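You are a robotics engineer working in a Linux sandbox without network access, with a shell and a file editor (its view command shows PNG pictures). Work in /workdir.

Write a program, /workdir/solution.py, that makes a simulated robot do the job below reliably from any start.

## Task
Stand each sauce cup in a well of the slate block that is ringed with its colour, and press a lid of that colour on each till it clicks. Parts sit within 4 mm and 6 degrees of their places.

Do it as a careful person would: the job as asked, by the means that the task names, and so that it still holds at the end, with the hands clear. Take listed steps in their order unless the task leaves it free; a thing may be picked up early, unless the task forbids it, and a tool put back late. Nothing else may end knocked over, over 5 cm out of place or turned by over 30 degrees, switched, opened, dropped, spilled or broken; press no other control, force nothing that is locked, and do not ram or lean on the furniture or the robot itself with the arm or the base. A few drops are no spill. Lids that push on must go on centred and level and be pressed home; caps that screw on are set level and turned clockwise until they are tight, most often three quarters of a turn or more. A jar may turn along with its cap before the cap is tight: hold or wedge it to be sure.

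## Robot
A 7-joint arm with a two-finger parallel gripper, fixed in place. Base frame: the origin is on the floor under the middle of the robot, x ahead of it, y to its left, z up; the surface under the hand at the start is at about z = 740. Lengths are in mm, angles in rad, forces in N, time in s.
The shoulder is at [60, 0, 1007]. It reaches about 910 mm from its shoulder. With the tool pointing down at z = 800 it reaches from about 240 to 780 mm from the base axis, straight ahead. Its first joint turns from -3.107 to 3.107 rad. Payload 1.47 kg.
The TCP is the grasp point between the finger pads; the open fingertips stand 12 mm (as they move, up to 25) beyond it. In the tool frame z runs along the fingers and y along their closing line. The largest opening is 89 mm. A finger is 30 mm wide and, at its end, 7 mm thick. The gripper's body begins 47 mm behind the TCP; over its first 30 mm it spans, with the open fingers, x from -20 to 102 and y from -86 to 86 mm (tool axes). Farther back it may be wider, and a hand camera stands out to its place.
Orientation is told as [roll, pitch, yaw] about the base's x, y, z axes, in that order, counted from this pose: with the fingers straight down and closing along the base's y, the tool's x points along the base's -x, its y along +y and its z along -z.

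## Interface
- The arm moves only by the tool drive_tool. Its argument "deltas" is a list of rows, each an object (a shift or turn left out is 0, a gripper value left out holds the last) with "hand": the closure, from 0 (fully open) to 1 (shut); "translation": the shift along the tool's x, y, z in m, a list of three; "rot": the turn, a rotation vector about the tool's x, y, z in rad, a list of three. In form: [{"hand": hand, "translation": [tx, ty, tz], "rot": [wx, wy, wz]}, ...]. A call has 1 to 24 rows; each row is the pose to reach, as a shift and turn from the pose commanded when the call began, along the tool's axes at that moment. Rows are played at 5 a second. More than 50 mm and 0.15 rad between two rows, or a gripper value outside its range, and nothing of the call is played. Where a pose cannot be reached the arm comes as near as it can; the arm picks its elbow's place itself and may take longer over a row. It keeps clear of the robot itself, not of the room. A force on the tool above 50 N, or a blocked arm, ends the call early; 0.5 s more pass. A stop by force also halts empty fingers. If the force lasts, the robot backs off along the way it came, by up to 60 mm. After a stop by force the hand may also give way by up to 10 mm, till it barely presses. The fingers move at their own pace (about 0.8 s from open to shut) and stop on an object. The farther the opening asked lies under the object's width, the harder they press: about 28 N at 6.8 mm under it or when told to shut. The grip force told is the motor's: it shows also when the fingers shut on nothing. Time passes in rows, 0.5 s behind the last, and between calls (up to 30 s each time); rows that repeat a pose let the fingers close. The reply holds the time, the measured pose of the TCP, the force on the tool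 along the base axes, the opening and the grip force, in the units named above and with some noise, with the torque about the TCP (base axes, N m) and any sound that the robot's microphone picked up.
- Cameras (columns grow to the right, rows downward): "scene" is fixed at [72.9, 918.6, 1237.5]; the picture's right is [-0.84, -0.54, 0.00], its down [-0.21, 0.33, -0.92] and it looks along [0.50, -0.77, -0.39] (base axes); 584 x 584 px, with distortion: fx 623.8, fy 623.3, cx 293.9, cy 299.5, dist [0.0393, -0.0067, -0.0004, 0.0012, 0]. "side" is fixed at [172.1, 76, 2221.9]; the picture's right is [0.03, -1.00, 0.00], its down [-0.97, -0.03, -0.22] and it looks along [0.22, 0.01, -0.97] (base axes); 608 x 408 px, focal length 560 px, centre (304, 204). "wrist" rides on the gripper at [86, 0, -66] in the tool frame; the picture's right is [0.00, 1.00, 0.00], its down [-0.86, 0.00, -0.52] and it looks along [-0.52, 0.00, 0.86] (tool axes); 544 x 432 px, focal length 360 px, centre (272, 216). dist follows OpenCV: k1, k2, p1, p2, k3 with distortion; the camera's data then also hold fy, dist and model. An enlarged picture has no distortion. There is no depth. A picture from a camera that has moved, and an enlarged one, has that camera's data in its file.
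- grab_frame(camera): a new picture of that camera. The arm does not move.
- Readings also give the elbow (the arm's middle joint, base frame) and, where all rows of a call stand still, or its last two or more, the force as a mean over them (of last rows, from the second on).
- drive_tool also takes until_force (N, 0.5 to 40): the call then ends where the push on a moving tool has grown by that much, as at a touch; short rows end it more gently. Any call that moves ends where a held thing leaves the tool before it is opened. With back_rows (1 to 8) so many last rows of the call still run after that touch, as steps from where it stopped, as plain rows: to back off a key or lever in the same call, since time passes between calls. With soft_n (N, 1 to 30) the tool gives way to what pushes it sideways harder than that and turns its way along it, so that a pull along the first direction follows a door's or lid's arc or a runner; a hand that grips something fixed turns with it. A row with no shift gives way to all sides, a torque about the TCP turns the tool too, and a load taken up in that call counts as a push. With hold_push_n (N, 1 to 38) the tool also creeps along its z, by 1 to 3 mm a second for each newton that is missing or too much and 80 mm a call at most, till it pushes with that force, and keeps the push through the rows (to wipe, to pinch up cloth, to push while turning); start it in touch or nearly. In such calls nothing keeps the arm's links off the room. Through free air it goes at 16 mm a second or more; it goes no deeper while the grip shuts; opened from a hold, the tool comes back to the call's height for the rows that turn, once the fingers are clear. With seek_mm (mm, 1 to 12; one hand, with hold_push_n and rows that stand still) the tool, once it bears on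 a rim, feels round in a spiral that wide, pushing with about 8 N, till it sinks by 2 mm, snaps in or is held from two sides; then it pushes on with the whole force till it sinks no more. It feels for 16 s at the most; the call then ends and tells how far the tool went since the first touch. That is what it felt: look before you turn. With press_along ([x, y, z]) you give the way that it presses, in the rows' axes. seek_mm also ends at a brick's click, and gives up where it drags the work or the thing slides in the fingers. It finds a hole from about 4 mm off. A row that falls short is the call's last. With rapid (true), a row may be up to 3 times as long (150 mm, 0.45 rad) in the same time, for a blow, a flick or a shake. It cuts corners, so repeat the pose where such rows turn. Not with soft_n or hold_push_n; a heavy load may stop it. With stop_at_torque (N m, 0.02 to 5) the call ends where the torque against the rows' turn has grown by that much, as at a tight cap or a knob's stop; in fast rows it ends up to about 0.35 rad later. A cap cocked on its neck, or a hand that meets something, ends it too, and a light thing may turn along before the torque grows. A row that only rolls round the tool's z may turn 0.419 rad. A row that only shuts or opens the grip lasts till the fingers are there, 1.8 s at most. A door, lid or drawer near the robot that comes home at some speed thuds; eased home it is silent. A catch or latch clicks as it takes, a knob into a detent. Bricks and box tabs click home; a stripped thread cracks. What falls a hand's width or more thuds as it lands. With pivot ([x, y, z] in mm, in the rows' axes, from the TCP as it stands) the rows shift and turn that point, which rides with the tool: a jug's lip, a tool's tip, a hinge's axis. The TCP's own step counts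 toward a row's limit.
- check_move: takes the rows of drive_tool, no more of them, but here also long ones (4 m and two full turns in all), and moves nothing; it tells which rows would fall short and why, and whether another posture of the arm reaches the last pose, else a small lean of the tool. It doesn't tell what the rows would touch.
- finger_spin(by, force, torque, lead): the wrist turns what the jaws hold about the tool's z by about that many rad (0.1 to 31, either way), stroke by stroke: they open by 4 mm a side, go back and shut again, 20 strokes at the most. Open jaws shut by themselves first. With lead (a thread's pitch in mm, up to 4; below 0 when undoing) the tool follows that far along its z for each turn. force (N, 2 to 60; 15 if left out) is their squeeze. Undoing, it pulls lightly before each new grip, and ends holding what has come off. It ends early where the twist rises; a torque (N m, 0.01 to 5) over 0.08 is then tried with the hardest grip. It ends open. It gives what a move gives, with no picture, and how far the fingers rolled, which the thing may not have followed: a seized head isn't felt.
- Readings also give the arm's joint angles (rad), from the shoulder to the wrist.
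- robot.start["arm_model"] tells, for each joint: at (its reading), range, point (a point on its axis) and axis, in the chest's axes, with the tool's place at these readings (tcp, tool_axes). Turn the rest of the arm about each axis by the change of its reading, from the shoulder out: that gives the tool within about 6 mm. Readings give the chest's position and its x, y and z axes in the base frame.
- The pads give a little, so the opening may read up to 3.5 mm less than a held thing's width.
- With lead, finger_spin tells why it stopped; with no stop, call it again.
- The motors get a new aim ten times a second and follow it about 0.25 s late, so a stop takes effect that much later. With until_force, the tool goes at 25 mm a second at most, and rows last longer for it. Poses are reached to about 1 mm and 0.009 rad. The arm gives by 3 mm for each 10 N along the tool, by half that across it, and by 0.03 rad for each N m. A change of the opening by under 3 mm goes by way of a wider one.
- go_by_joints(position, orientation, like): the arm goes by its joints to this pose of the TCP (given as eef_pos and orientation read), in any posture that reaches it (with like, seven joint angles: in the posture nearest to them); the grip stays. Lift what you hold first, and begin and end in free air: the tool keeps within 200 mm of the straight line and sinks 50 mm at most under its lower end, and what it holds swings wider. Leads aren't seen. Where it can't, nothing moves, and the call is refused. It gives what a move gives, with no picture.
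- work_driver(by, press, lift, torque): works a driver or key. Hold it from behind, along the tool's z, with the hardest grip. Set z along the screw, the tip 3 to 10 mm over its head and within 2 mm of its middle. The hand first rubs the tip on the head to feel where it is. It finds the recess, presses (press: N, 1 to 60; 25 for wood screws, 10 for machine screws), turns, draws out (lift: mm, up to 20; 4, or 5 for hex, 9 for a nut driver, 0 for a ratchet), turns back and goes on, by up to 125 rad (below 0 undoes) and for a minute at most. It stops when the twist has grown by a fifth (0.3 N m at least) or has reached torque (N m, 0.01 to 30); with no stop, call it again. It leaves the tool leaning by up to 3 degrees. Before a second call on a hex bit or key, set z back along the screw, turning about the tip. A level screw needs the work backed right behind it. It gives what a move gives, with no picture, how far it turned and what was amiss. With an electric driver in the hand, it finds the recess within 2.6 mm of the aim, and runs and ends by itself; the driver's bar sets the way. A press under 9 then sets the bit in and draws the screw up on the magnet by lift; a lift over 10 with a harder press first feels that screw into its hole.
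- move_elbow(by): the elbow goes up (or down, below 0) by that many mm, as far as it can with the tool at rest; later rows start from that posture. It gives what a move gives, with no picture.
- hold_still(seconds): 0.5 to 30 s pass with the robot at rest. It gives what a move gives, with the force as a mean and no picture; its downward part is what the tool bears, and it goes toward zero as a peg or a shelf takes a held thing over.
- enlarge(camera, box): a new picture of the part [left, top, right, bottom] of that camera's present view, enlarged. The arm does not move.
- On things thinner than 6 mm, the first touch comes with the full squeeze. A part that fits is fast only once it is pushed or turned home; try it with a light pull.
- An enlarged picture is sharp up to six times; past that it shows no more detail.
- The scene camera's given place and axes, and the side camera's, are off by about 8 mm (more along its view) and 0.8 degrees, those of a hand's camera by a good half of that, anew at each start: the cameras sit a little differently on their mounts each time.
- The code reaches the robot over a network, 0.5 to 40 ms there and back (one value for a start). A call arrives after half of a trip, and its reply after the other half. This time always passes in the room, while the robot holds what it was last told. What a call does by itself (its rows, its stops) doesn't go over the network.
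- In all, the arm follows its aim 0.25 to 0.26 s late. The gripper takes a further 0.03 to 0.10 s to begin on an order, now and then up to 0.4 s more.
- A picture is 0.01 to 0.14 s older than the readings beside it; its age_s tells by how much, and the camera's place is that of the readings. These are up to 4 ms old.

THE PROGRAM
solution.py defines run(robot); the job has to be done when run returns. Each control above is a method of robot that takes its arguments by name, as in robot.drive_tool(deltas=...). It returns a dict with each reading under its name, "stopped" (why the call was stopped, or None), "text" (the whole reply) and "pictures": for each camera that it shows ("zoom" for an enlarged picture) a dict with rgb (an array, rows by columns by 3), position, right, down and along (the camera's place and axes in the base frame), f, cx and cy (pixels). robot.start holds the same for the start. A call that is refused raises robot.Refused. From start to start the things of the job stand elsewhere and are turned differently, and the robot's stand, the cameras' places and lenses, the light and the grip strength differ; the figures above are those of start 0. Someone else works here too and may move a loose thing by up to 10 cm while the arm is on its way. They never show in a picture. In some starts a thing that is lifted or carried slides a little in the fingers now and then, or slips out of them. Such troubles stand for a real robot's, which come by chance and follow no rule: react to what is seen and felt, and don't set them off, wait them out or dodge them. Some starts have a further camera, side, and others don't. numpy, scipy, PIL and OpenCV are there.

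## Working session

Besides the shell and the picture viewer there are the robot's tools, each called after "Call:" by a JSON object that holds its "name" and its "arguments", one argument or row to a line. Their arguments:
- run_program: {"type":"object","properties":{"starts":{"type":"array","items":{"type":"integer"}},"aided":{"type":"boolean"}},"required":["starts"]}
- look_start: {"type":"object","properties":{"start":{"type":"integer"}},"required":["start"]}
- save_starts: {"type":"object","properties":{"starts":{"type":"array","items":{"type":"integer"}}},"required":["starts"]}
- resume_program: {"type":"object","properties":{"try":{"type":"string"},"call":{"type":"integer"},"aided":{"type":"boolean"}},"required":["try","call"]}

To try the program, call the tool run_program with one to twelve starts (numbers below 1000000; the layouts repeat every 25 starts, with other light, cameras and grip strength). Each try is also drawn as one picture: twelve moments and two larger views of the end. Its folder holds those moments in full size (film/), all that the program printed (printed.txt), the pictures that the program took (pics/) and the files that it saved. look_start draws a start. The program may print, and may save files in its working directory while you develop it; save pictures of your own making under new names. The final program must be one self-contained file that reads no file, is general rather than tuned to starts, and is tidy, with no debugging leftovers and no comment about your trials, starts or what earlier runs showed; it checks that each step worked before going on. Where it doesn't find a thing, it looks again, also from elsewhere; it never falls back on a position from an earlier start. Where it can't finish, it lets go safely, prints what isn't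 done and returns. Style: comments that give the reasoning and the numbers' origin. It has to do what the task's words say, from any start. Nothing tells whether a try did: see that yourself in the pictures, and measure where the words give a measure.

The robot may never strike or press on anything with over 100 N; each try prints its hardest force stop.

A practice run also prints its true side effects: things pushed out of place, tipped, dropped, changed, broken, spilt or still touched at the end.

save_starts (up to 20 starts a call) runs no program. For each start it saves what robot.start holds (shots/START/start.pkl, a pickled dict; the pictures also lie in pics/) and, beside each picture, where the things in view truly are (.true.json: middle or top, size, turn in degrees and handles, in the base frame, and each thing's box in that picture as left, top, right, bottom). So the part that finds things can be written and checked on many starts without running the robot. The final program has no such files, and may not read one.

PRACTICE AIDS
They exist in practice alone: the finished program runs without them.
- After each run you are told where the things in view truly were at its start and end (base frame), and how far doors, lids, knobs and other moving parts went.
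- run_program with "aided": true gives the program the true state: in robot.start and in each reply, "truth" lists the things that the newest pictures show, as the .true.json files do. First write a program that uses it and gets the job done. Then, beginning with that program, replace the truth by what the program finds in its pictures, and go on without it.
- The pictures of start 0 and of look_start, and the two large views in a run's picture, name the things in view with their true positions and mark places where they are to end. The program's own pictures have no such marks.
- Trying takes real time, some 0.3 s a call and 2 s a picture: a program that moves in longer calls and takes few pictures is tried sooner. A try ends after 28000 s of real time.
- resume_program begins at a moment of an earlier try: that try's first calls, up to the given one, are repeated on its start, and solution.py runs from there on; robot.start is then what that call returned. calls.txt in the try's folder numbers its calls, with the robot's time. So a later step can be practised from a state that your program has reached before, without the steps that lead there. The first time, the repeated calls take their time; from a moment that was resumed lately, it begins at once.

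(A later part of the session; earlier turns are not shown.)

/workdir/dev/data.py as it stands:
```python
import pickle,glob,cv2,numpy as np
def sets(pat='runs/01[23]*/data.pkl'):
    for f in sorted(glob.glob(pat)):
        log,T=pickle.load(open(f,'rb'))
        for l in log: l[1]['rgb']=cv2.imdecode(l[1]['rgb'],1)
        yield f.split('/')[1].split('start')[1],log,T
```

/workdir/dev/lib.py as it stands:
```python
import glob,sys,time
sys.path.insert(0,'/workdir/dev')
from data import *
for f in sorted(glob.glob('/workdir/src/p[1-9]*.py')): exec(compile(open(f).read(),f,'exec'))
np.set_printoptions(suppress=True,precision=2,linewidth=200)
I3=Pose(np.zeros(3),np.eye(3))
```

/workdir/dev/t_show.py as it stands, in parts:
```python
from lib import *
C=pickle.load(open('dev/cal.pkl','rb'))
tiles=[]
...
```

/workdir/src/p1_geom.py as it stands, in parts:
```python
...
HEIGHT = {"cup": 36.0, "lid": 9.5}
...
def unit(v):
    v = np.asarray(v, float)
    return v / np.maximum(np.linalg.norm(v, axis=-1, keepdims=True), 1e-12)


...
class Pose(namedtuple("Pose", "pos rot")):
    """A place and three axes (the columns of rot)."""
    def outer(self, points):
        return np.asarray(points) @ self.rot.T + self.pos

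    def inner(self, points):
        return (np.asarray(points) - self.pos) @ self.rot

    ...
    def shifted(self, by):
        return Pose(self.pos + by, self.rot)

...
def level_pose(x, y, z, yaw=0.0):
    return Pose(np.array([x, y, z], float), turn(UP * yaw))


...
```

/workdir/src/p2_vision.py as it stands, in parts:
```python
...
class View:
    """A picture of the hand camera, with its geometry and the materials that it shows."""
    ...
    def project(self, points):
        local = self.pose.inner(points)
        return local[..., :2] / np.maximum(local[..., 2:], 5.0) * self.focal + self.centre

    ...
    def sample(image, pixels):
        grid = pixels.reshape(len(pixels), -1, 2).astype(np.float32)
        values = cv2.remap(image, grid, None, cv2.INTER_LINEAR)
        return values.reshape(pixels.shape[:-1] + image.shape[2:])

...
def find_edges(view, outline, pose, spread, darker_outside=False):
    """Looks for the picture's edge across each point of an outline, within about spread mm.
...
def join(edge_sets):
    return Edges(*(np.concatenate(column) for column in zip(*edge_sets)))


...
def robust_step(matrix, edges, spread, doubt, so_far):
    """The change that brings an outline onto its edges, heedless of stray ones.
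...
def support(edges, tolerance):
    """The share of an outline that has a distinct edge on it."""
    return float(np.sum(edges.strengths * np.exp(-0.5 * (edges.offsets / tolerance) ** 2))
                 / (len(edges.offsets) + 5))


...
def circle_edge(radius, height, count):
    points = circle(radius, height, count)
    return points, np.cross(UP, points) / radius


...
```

View /workdir/dev/m.png

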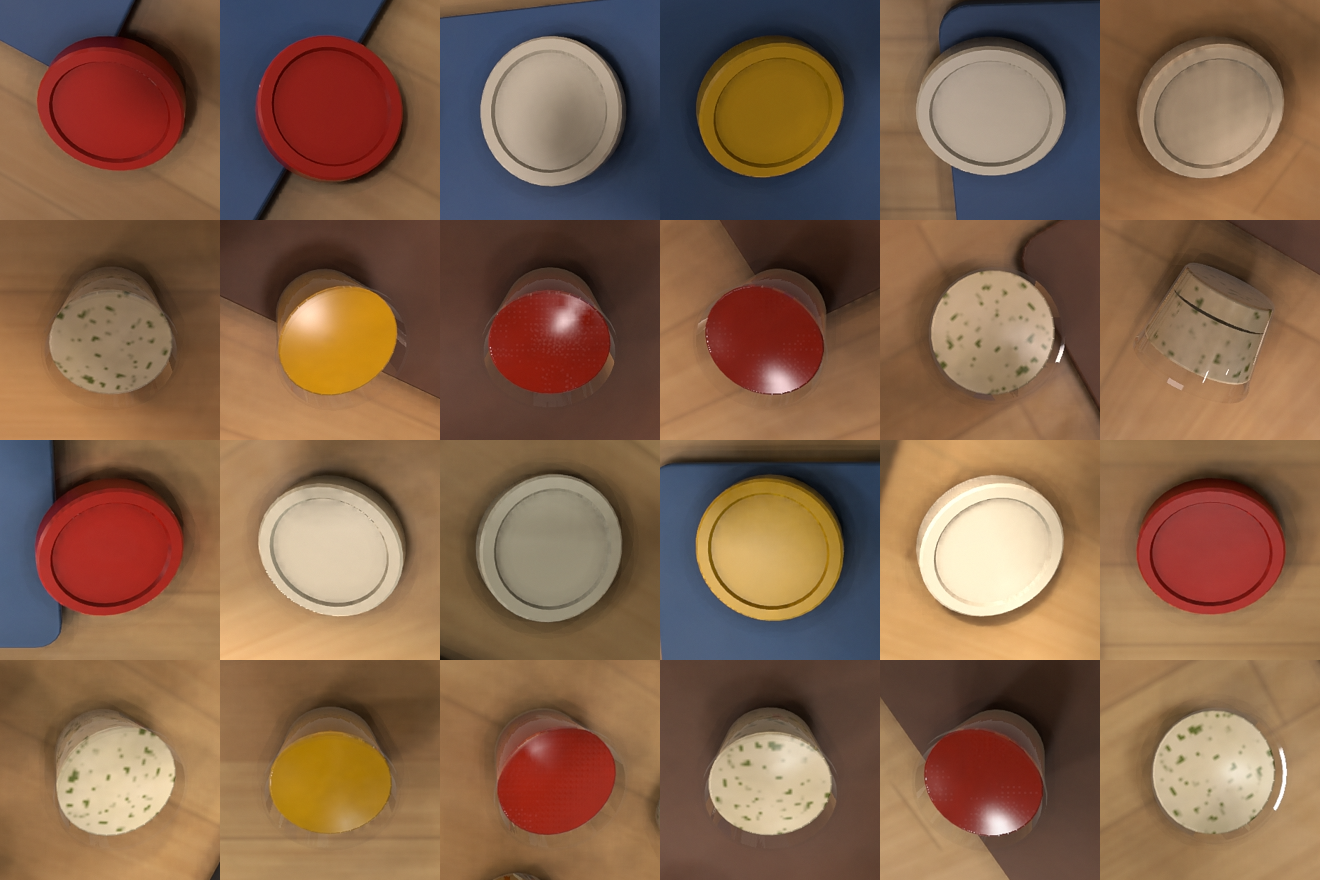

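```bash
cd /workdir && cat > dev/t_prof.py <<'E'
from lib import *
C=pickle.load(open('dev/cal.pkl','rb'))
res={'cup':[],'lid':[]}; acc={}
rs=np.arange(12,31,.1); zs=np.arange(-3,40,.1)
for n,log,T in sets():
    wood,e,b,L=C[n]; e=Pose(*e)
    P={}
    for l in log[9:]: P.setdefault(l[0],[]).append(View(l[1],Pose(*l[2]),l[3],e,wood))
    for (name,c),V in P.items():
        t=[t for t in T if t['name']==name and tuple(t['centre'])==c][0]
        if t['tilt'] or len(V)<2: continue
        k='lid' if 'lid' in name else 'cup'
        z0=740 if c[2]-HEIGHT[k]/2<744 else 748
        r,h=(22.3,29) if k=='cup' else (27.7,6)
        p=level_pose(c[0],c[1],z0+Pose(*b).pos[2]-740)
        if k=='cup':
            for sp in (2,1,1,.7):
                E=join(find_edges(v,lambda *_:circle_edge(r,h,60),p,sp) for v in V)
                rad=unit((E.points-p.pos)*[1,1,0])
                A=np.c_[E.normals,(E.normals*rad).sum(1)]
                s=robust_step(A,E,sp,np.full(4,9.),np.zeros(4)); p=p.shifted([s[0],s[1],0]); h+=s[2]; r+=s[3]
            sc=support(E,.4)
            if sc>.6: res[k].append((r,h,sc))
        else:
            def ol(pose,view):
                pts,tg=circle_edge(28,0,60); eye=pose.inner(view.pose.pos)
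                far=((eye-pts)[:,:2]*pts[:,:2]).sum(1)<0; pts[far,2]=8; return pts,tg
            f=fit(V,ol,p,np.array([9,9,0,0,0,0]),(2,1,1)); p=f.pose; sc=f.score
        if sc<.5: continue
        v=V[1]; eye=p.inner(v.pose.pos); az=np.arctan2(eye[1],eye[0])
        R,Z=np.meshgrid(rs,zs)
        for side,angs in (('near',np.linspace(-1.4,1.4,9)),('far',np.pi+np.linspace(-1.4,1.4,9))):
            for a in angs+az:
                pts=np.stack([R*np.cos(a),R*np.sin(a),Z],-1)
                rgb=v.sample(v.rgb,v.project(p.outer(pts)))
                g=np.linalg.norm(np.gradient(rgb,axis=1)/(rgb.mean(1,keepdims=True)+25)@EDGE_MIX,axis=2)
                acc[k,side]=acc.get((k,side),0)+np.minimum(g,.05)
a=np.array(res['cup']); print(len(a),np.median(a,0),a.std(0))
im=np.hstack([acc[k][::-1]/acc[k].max() for k in sorted(acc)]); print(sorted(acc))
im=cv2.resize(cv2.applyColorMap((im*255).astype(np.uint8),cv2.COLORMAP_TURBO),None,fx=2,fy=2)
for z in range(0,40,5): y=int((zs[-1]-z)*20); im[y,::4]=255; cv2.putText(im,str(z),(0,y),0,.5,(255,255,255))
for j in range(4):
    for r in range(14,31,2): x=int((r-12)*20+j*len(rs)*2); im[::6,x]=255; cv2.putText(im,str(r),(x,12),0,.4,(255,255,255))
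cv2.imwrite('dev/m.png',im)
from scipy.ndimage import maximum_filter
for k in sorted(acc):
    A=acc[k]; m=(A==maximum_filter(A,9))&(A>.3*A.max())
    print(k,[(rs[j].round(1).item(),zs[i].round(1).item(),(A[i,j]/A.max()).round(2).item()) for i,j in zip(*np.nonzero(m))])
E
python3 dev/t_prof.py
```

```text
68 [22.11 29.42  0.83] [0.17 0.87 0.04]
[('cup', 'far'), ('cup', 'near'), ('lid', 'far'), ('lid', 'near')]
('cup', 'far') [(30.0, -2.2, 0.3199999928474426), (30.0, -1.2, 0.3199999928474426), (29.8, 1.2, 0.3199999928474426), (22.4, 2.3, 0.30000001192092896), (29.6, 3.0, 0.3199999928474426), (22.7, 3.1, 0.3100000023841858), (29.4, 4.8, 0.33000001311302185), (23.2, 5.4, 0.3199999928474426), (29.3, 5.5, 0.3199999928474426), (29.3, 6.5, 0.3199999928474426), (23.5, 7.0, 0.33000001311302185), (23.5, 7.8, 0.3199999928474426), (29.0, 8.3, 0.3199999928474426), (23.7, 8.6, 0.3199999928474426), (28.8, 9.8, 0.3100000023841858), (23.8, 10.5, 0.33000001311302185), (28.5, 11.0, 0.3199999928474426), (23.9, 11.6, 0.3400000035762787), (28.3, 11.8, 0.3199999928474426), (23.9, 12.3, 0.3400000035762787), (28.1, 12.9, 0.3100000023841858), (24.1, 13.8, 0.3499999940395355), (30.6, 14.7, 0.3199999928474426), (24.1, 14.9, 0.3499999940395355), (30.4, 15.6, 0.3199999928474426), (24.1, 15.7, 0.3499999940395355), (27.4, 15.7, 0.3199999928474426), (24.1, 16.4, 0.3499999940395355), (29.5, 17.1, 0.33000001311302185), (26.8, 17.3, 0.33000001311302185), (26.7, 17.8, 0.33000001311302185), (30.9, 18.0, 0.33000001311302185), (23.8, 19.3, 0.3700000047683716), (29.4, 19.6, 0.38999998569488525), (23.6, 21.2, 0.38999998569488525), (26.6, 23.1, 0.46000000834465027), (24.9, 25.5, 0.5899999737739563), (22.2, 29.4, 1.0), (16.0, 37.7, 0.44999998807907104)]
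('cup', 'near') [(12.0, -2.7, 0.3799999952316284), (17.2, -1.8, 0.5199999809265137), (14.5, -0.6, 0.3700000047683716), (13.3, 0.0, 0.3799999952316284), (14.7, 0.0, 0.36000001430511475), (14.0, 1.2, 0.3799999952316284), (15.4, 2.0, 0.3799999952316284), (18.7, 2.0, 0.6299999952316284), (15.8, 3.1, 0.3799999952316284), (14.9, 3.7, 0.4000000059604645), (12.0, 4.2, 0.3100000023841858), (15.3, 4.4, 0.4000000059604645), (16.6, 4.4, 0.4000000059604645), (15.8, 5.5, 0.4000000059604645), (17.1, 6.2, 0.4000000059604645), (16.3, 6.6, 0.4099999964237213), (12.0, 6.8, 0.3700000047683716), (17.4, 7.1, 0.3799999952316284), (16.9, 8.3, 0.41999998688697815), (12.0, 9.0, 0.46000000834465027), (21.8, 9.0, 0.3400000035762787), (17.3, 9.3, 0.4300000071525574), (20.8, 9.4, 0.38999998569488525), (19.9, 9.6, 0.49000000953674316), (12.0, 9.7, 0.46000000834465027), (19.3, 9.8, 0.47999998927116394), (16.2, 10.2, 0.30000001192092896), (12.9, 10.5, 0.46000000834465027), (22.6, 10.9, 0.3400000035762787), (18.2, 11.2, 0.4300000071525574), (22.6, 11.4, 0.3400000035762787), (20.2, 11.6, 0.5), (21.2, 11.8, 0.38999998569488525), (13.7, 12.1, 0.46000000834465027), (18.7, 12.4, 0.41999998688697815), (20.5, 13.0, 0.5099999904632568), (17.5, 13.1, 0.3199999928474426), (21.6, 13.2, 0.4000000059604645), (23.3, 13.3, 0.3100000023841858), (14.3, 13.5, 0.44999998807907104), (23.6, 14.0, 0.3100000023841858), (20.7, 14.2, 0.5099999904632568), (17.3, 14.3, 0.33000001311302185), (15.2, 15.2, 0.46000000834465027), (15.6, 16.0, 0.46000000834465027), (22.5, 16.4, 0.4099999964237213), (18.5, 16.5, 0.3400000035762787), (16.2, 17.1, 0.4699999988079071), (19.1, 17.9, 0.3499999940395355), (21.3, 17.9, 0.5600000023841858), (16.7, 18.0, 0.47999998927116394), (22.9, 18.5, 0.4300000071525574), (17.2, 18.8, 0.47999998927116394), (21.6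, 19.5, 0.5699999928474426), (19.3, 19.6, 0.36000001430511475), (21.7, 20.0, 0.5699999928474426), (17.8, 20.2, 0.49000000953674316), (18.4, 21.3, 0.5), (22.0, 21.4, 0.5600000023841858), (18.9, 22.6, 0.5), (23.8, 23.1, 0.4099999964237213), (24.0, 24.4, 0.4000000059604645), (22.1, 24.6, 0.6700000166893005), (19.9, 25.1, 0.5199999809265137), (24.1, 25.1, 0.4000000059604645), (24.3, 26.4, 0.4099999964237213), (22.2, 30.1, 1.0), (23.1, 33.0, 0.8199999928474426), (24.3, 35.1, 0.6100000143051147), (24.4, 36.0, 0.6200000047683716), (21.1, 38.8, 0.4300000071525574), (20.8, 39.9, 0.41999998688697815)]
('lid', 'far') [(30.1, -3.0, 0.49000000953674316), (29.9, -0.1, 0.44999998807907104), (26.6, 0.1, 0.33000001311302185), (25.3, 3.4, 0.41999998688697815), (23.8, 5.3, 0.5400000214576721), (22.0, 7.9, 0.699999988079071), (28.1, 8.3, 1.0), (22.9, 9.5, 0.75), (20.9, 12.2, 0.5400000214576721), (18.4, 15.6, 0.4300000071525574), (19.5, 16.1, 0.36000001430511475), (25.2, 16.8, 0.3199999928474426), (19.5, 19.6, 0.5299999713897705), (19.7, 23.1, 0.30000001192092896), (13.3, 23.3, 0.3100000023841858), (12.0, 25.0, 0.30000001192092896), (14.7, 25.5, 0.46000000834465027), (12.7, 27.9, 0.4399999976158142), (12.0, 28.6, 0.4399999976158142)]
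('lid', 'near') [(22.7, -3.0, 0.41999998688697815), (24.3, -2.7, 0.3499999940395355), (23.5, -1.7, 0.3799999952316284), (24.6, -1.7, 0.3499999940395355), (22.4, -1.1, 0.38999998569488525), (22.6, -0.6, 0.38999998569488525), (28.2, 0.3, 0.8700000047683716), (20.1, 3.0, 0.36000001430511475), (28.2, 4.8, 0.550000011920929), (22.0, 7.5, 0.6800000071525574), (30.3, 8.1, 0.3199999928474426), (28.1, 8.6, 1.0), (30.4, 8.9, 0.3199999928474426), (27.1, 9.4, 0.6299999952316284), (23.0, 9.5, 0.7599999904632568), (27.2, 9.9, 0.6299999952316284), (30.9, 10.5, 0.30000001192092896), (27.9, 11.5, 0.7099999785423279), (30.9, 15.2, 0.38999998569488525), (22.2, 16.8, 0.30000001192092896), (26.8, 17.9, 0.47999998927116394), (30.9, 18.4, 0.4099999964237213), (29.0, 20.0, 0.3400000035762787), (26.1, 20.9, 0.4399999976158142), (28.6, 21.5, 0.4000000059604645), (28.9, 22.2, 0.4099999964237213), (28.8, 23.2, 0.4099999964237213), (25.3, 23.4, 0.33000001311302185), (25.0, 24.4, 0.3199999928474426), (23.4, 28.3, 0.4099999964237213), (23.2, 29.1, 0.4099999964237213), (28.1, 29.4, 0.4399999976158142), (28.0, 29.9, 0.4399999976158142), (21.9, 31.2, 0.3400000035762787), (27.7, 31.9, 0.4399999976158142), (20.8, 32.8, 0.33000001311302185), (20.5, 33.6, 0.3400000035762787), (19.5, 34.9, 0.33000001311302185), (19.2, 35.5, 0.33000001311302185), (26.4, 36.3, 0.3100000023841858), (18.3, 36.6, 0.3100000023841858), (25.9, 37.2, 0.3100000023841858)]
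```

View /workdir/dev/m.png

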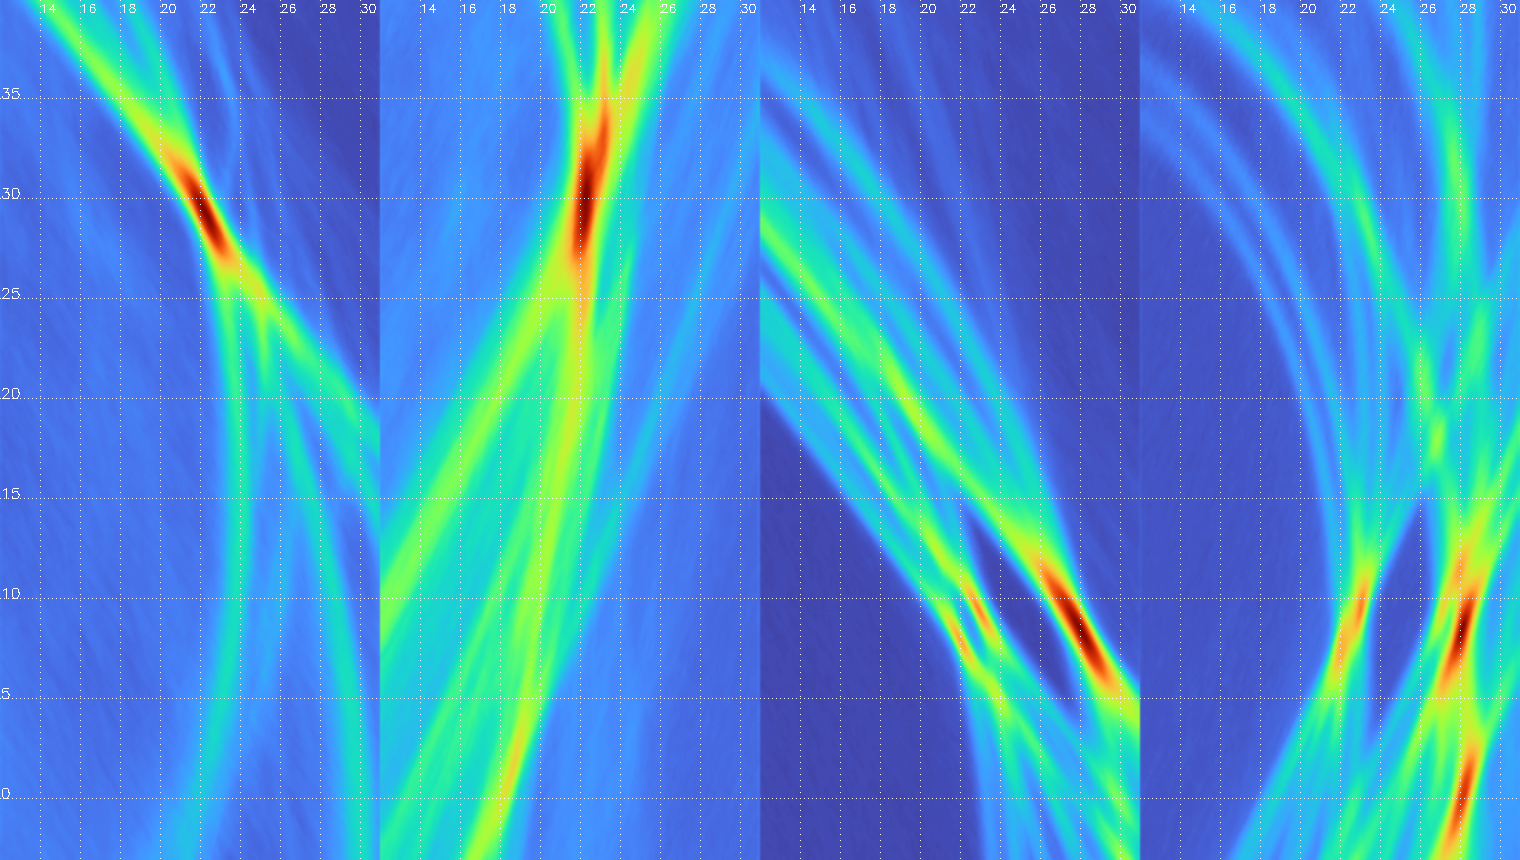

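```bash
cd /workdir
cat > dev/t_show.py <<'E'
from lib import *
C=pickle.load(open('dev/cal.pkl','rb'))
rows=[]
for n,log,T in sets():
    if n not in ('1','116'): continue
    wood,e,b,L=C[n]; e=Pose(*e)
    for t in T:
      if t['tilt']>50:
        print(t); tiles=[]
        for l in log:
            v=View(l[1],Pose(*l[2]),l[3],e,wood)
            c=np.array(t['centre']); px=v.project(c); r=70*v.focal/v.pose.inner(c)[2]
            if v.sample(v.open,px[None])[0]<1: continue
            M=np.array([[r/110,0,px[0]-r],[0,r/110,px[1]-r]])
            tiles.append(cv2.warpAffine(l[1]['rgb'],M,(220,220),flags=cv2.INTER_CUBIC|cv2.WARP_INVERSE_MAP))
        rows.append(np.hstack((tiles[:4]+tiles[4:][-2:]+[tiles[0]*0]*6)[:6]))
cv2.imwrite('dev/m.png',np.vstack(rows)[...,::-1])
E
python3 dev/t_show.py
```

```text
{'name': 'tartar sauce cup', 'centre': [614.0, 355.0, 761.0], 'size': [49.0, 49.0, 36.0], 'yaw': -35.0, 'tilt': 81, 'foot_top_z': [729.0, 792.0]}
{'name': 'tartar sauce cup', 'centre': [604.0, 455.0, 761.0], 'size': [49.0, 49.0, 36.0], 'yaw': -39.0, 'tilt': 80, 'foot_top_z': [728.0, 794.0]}
```

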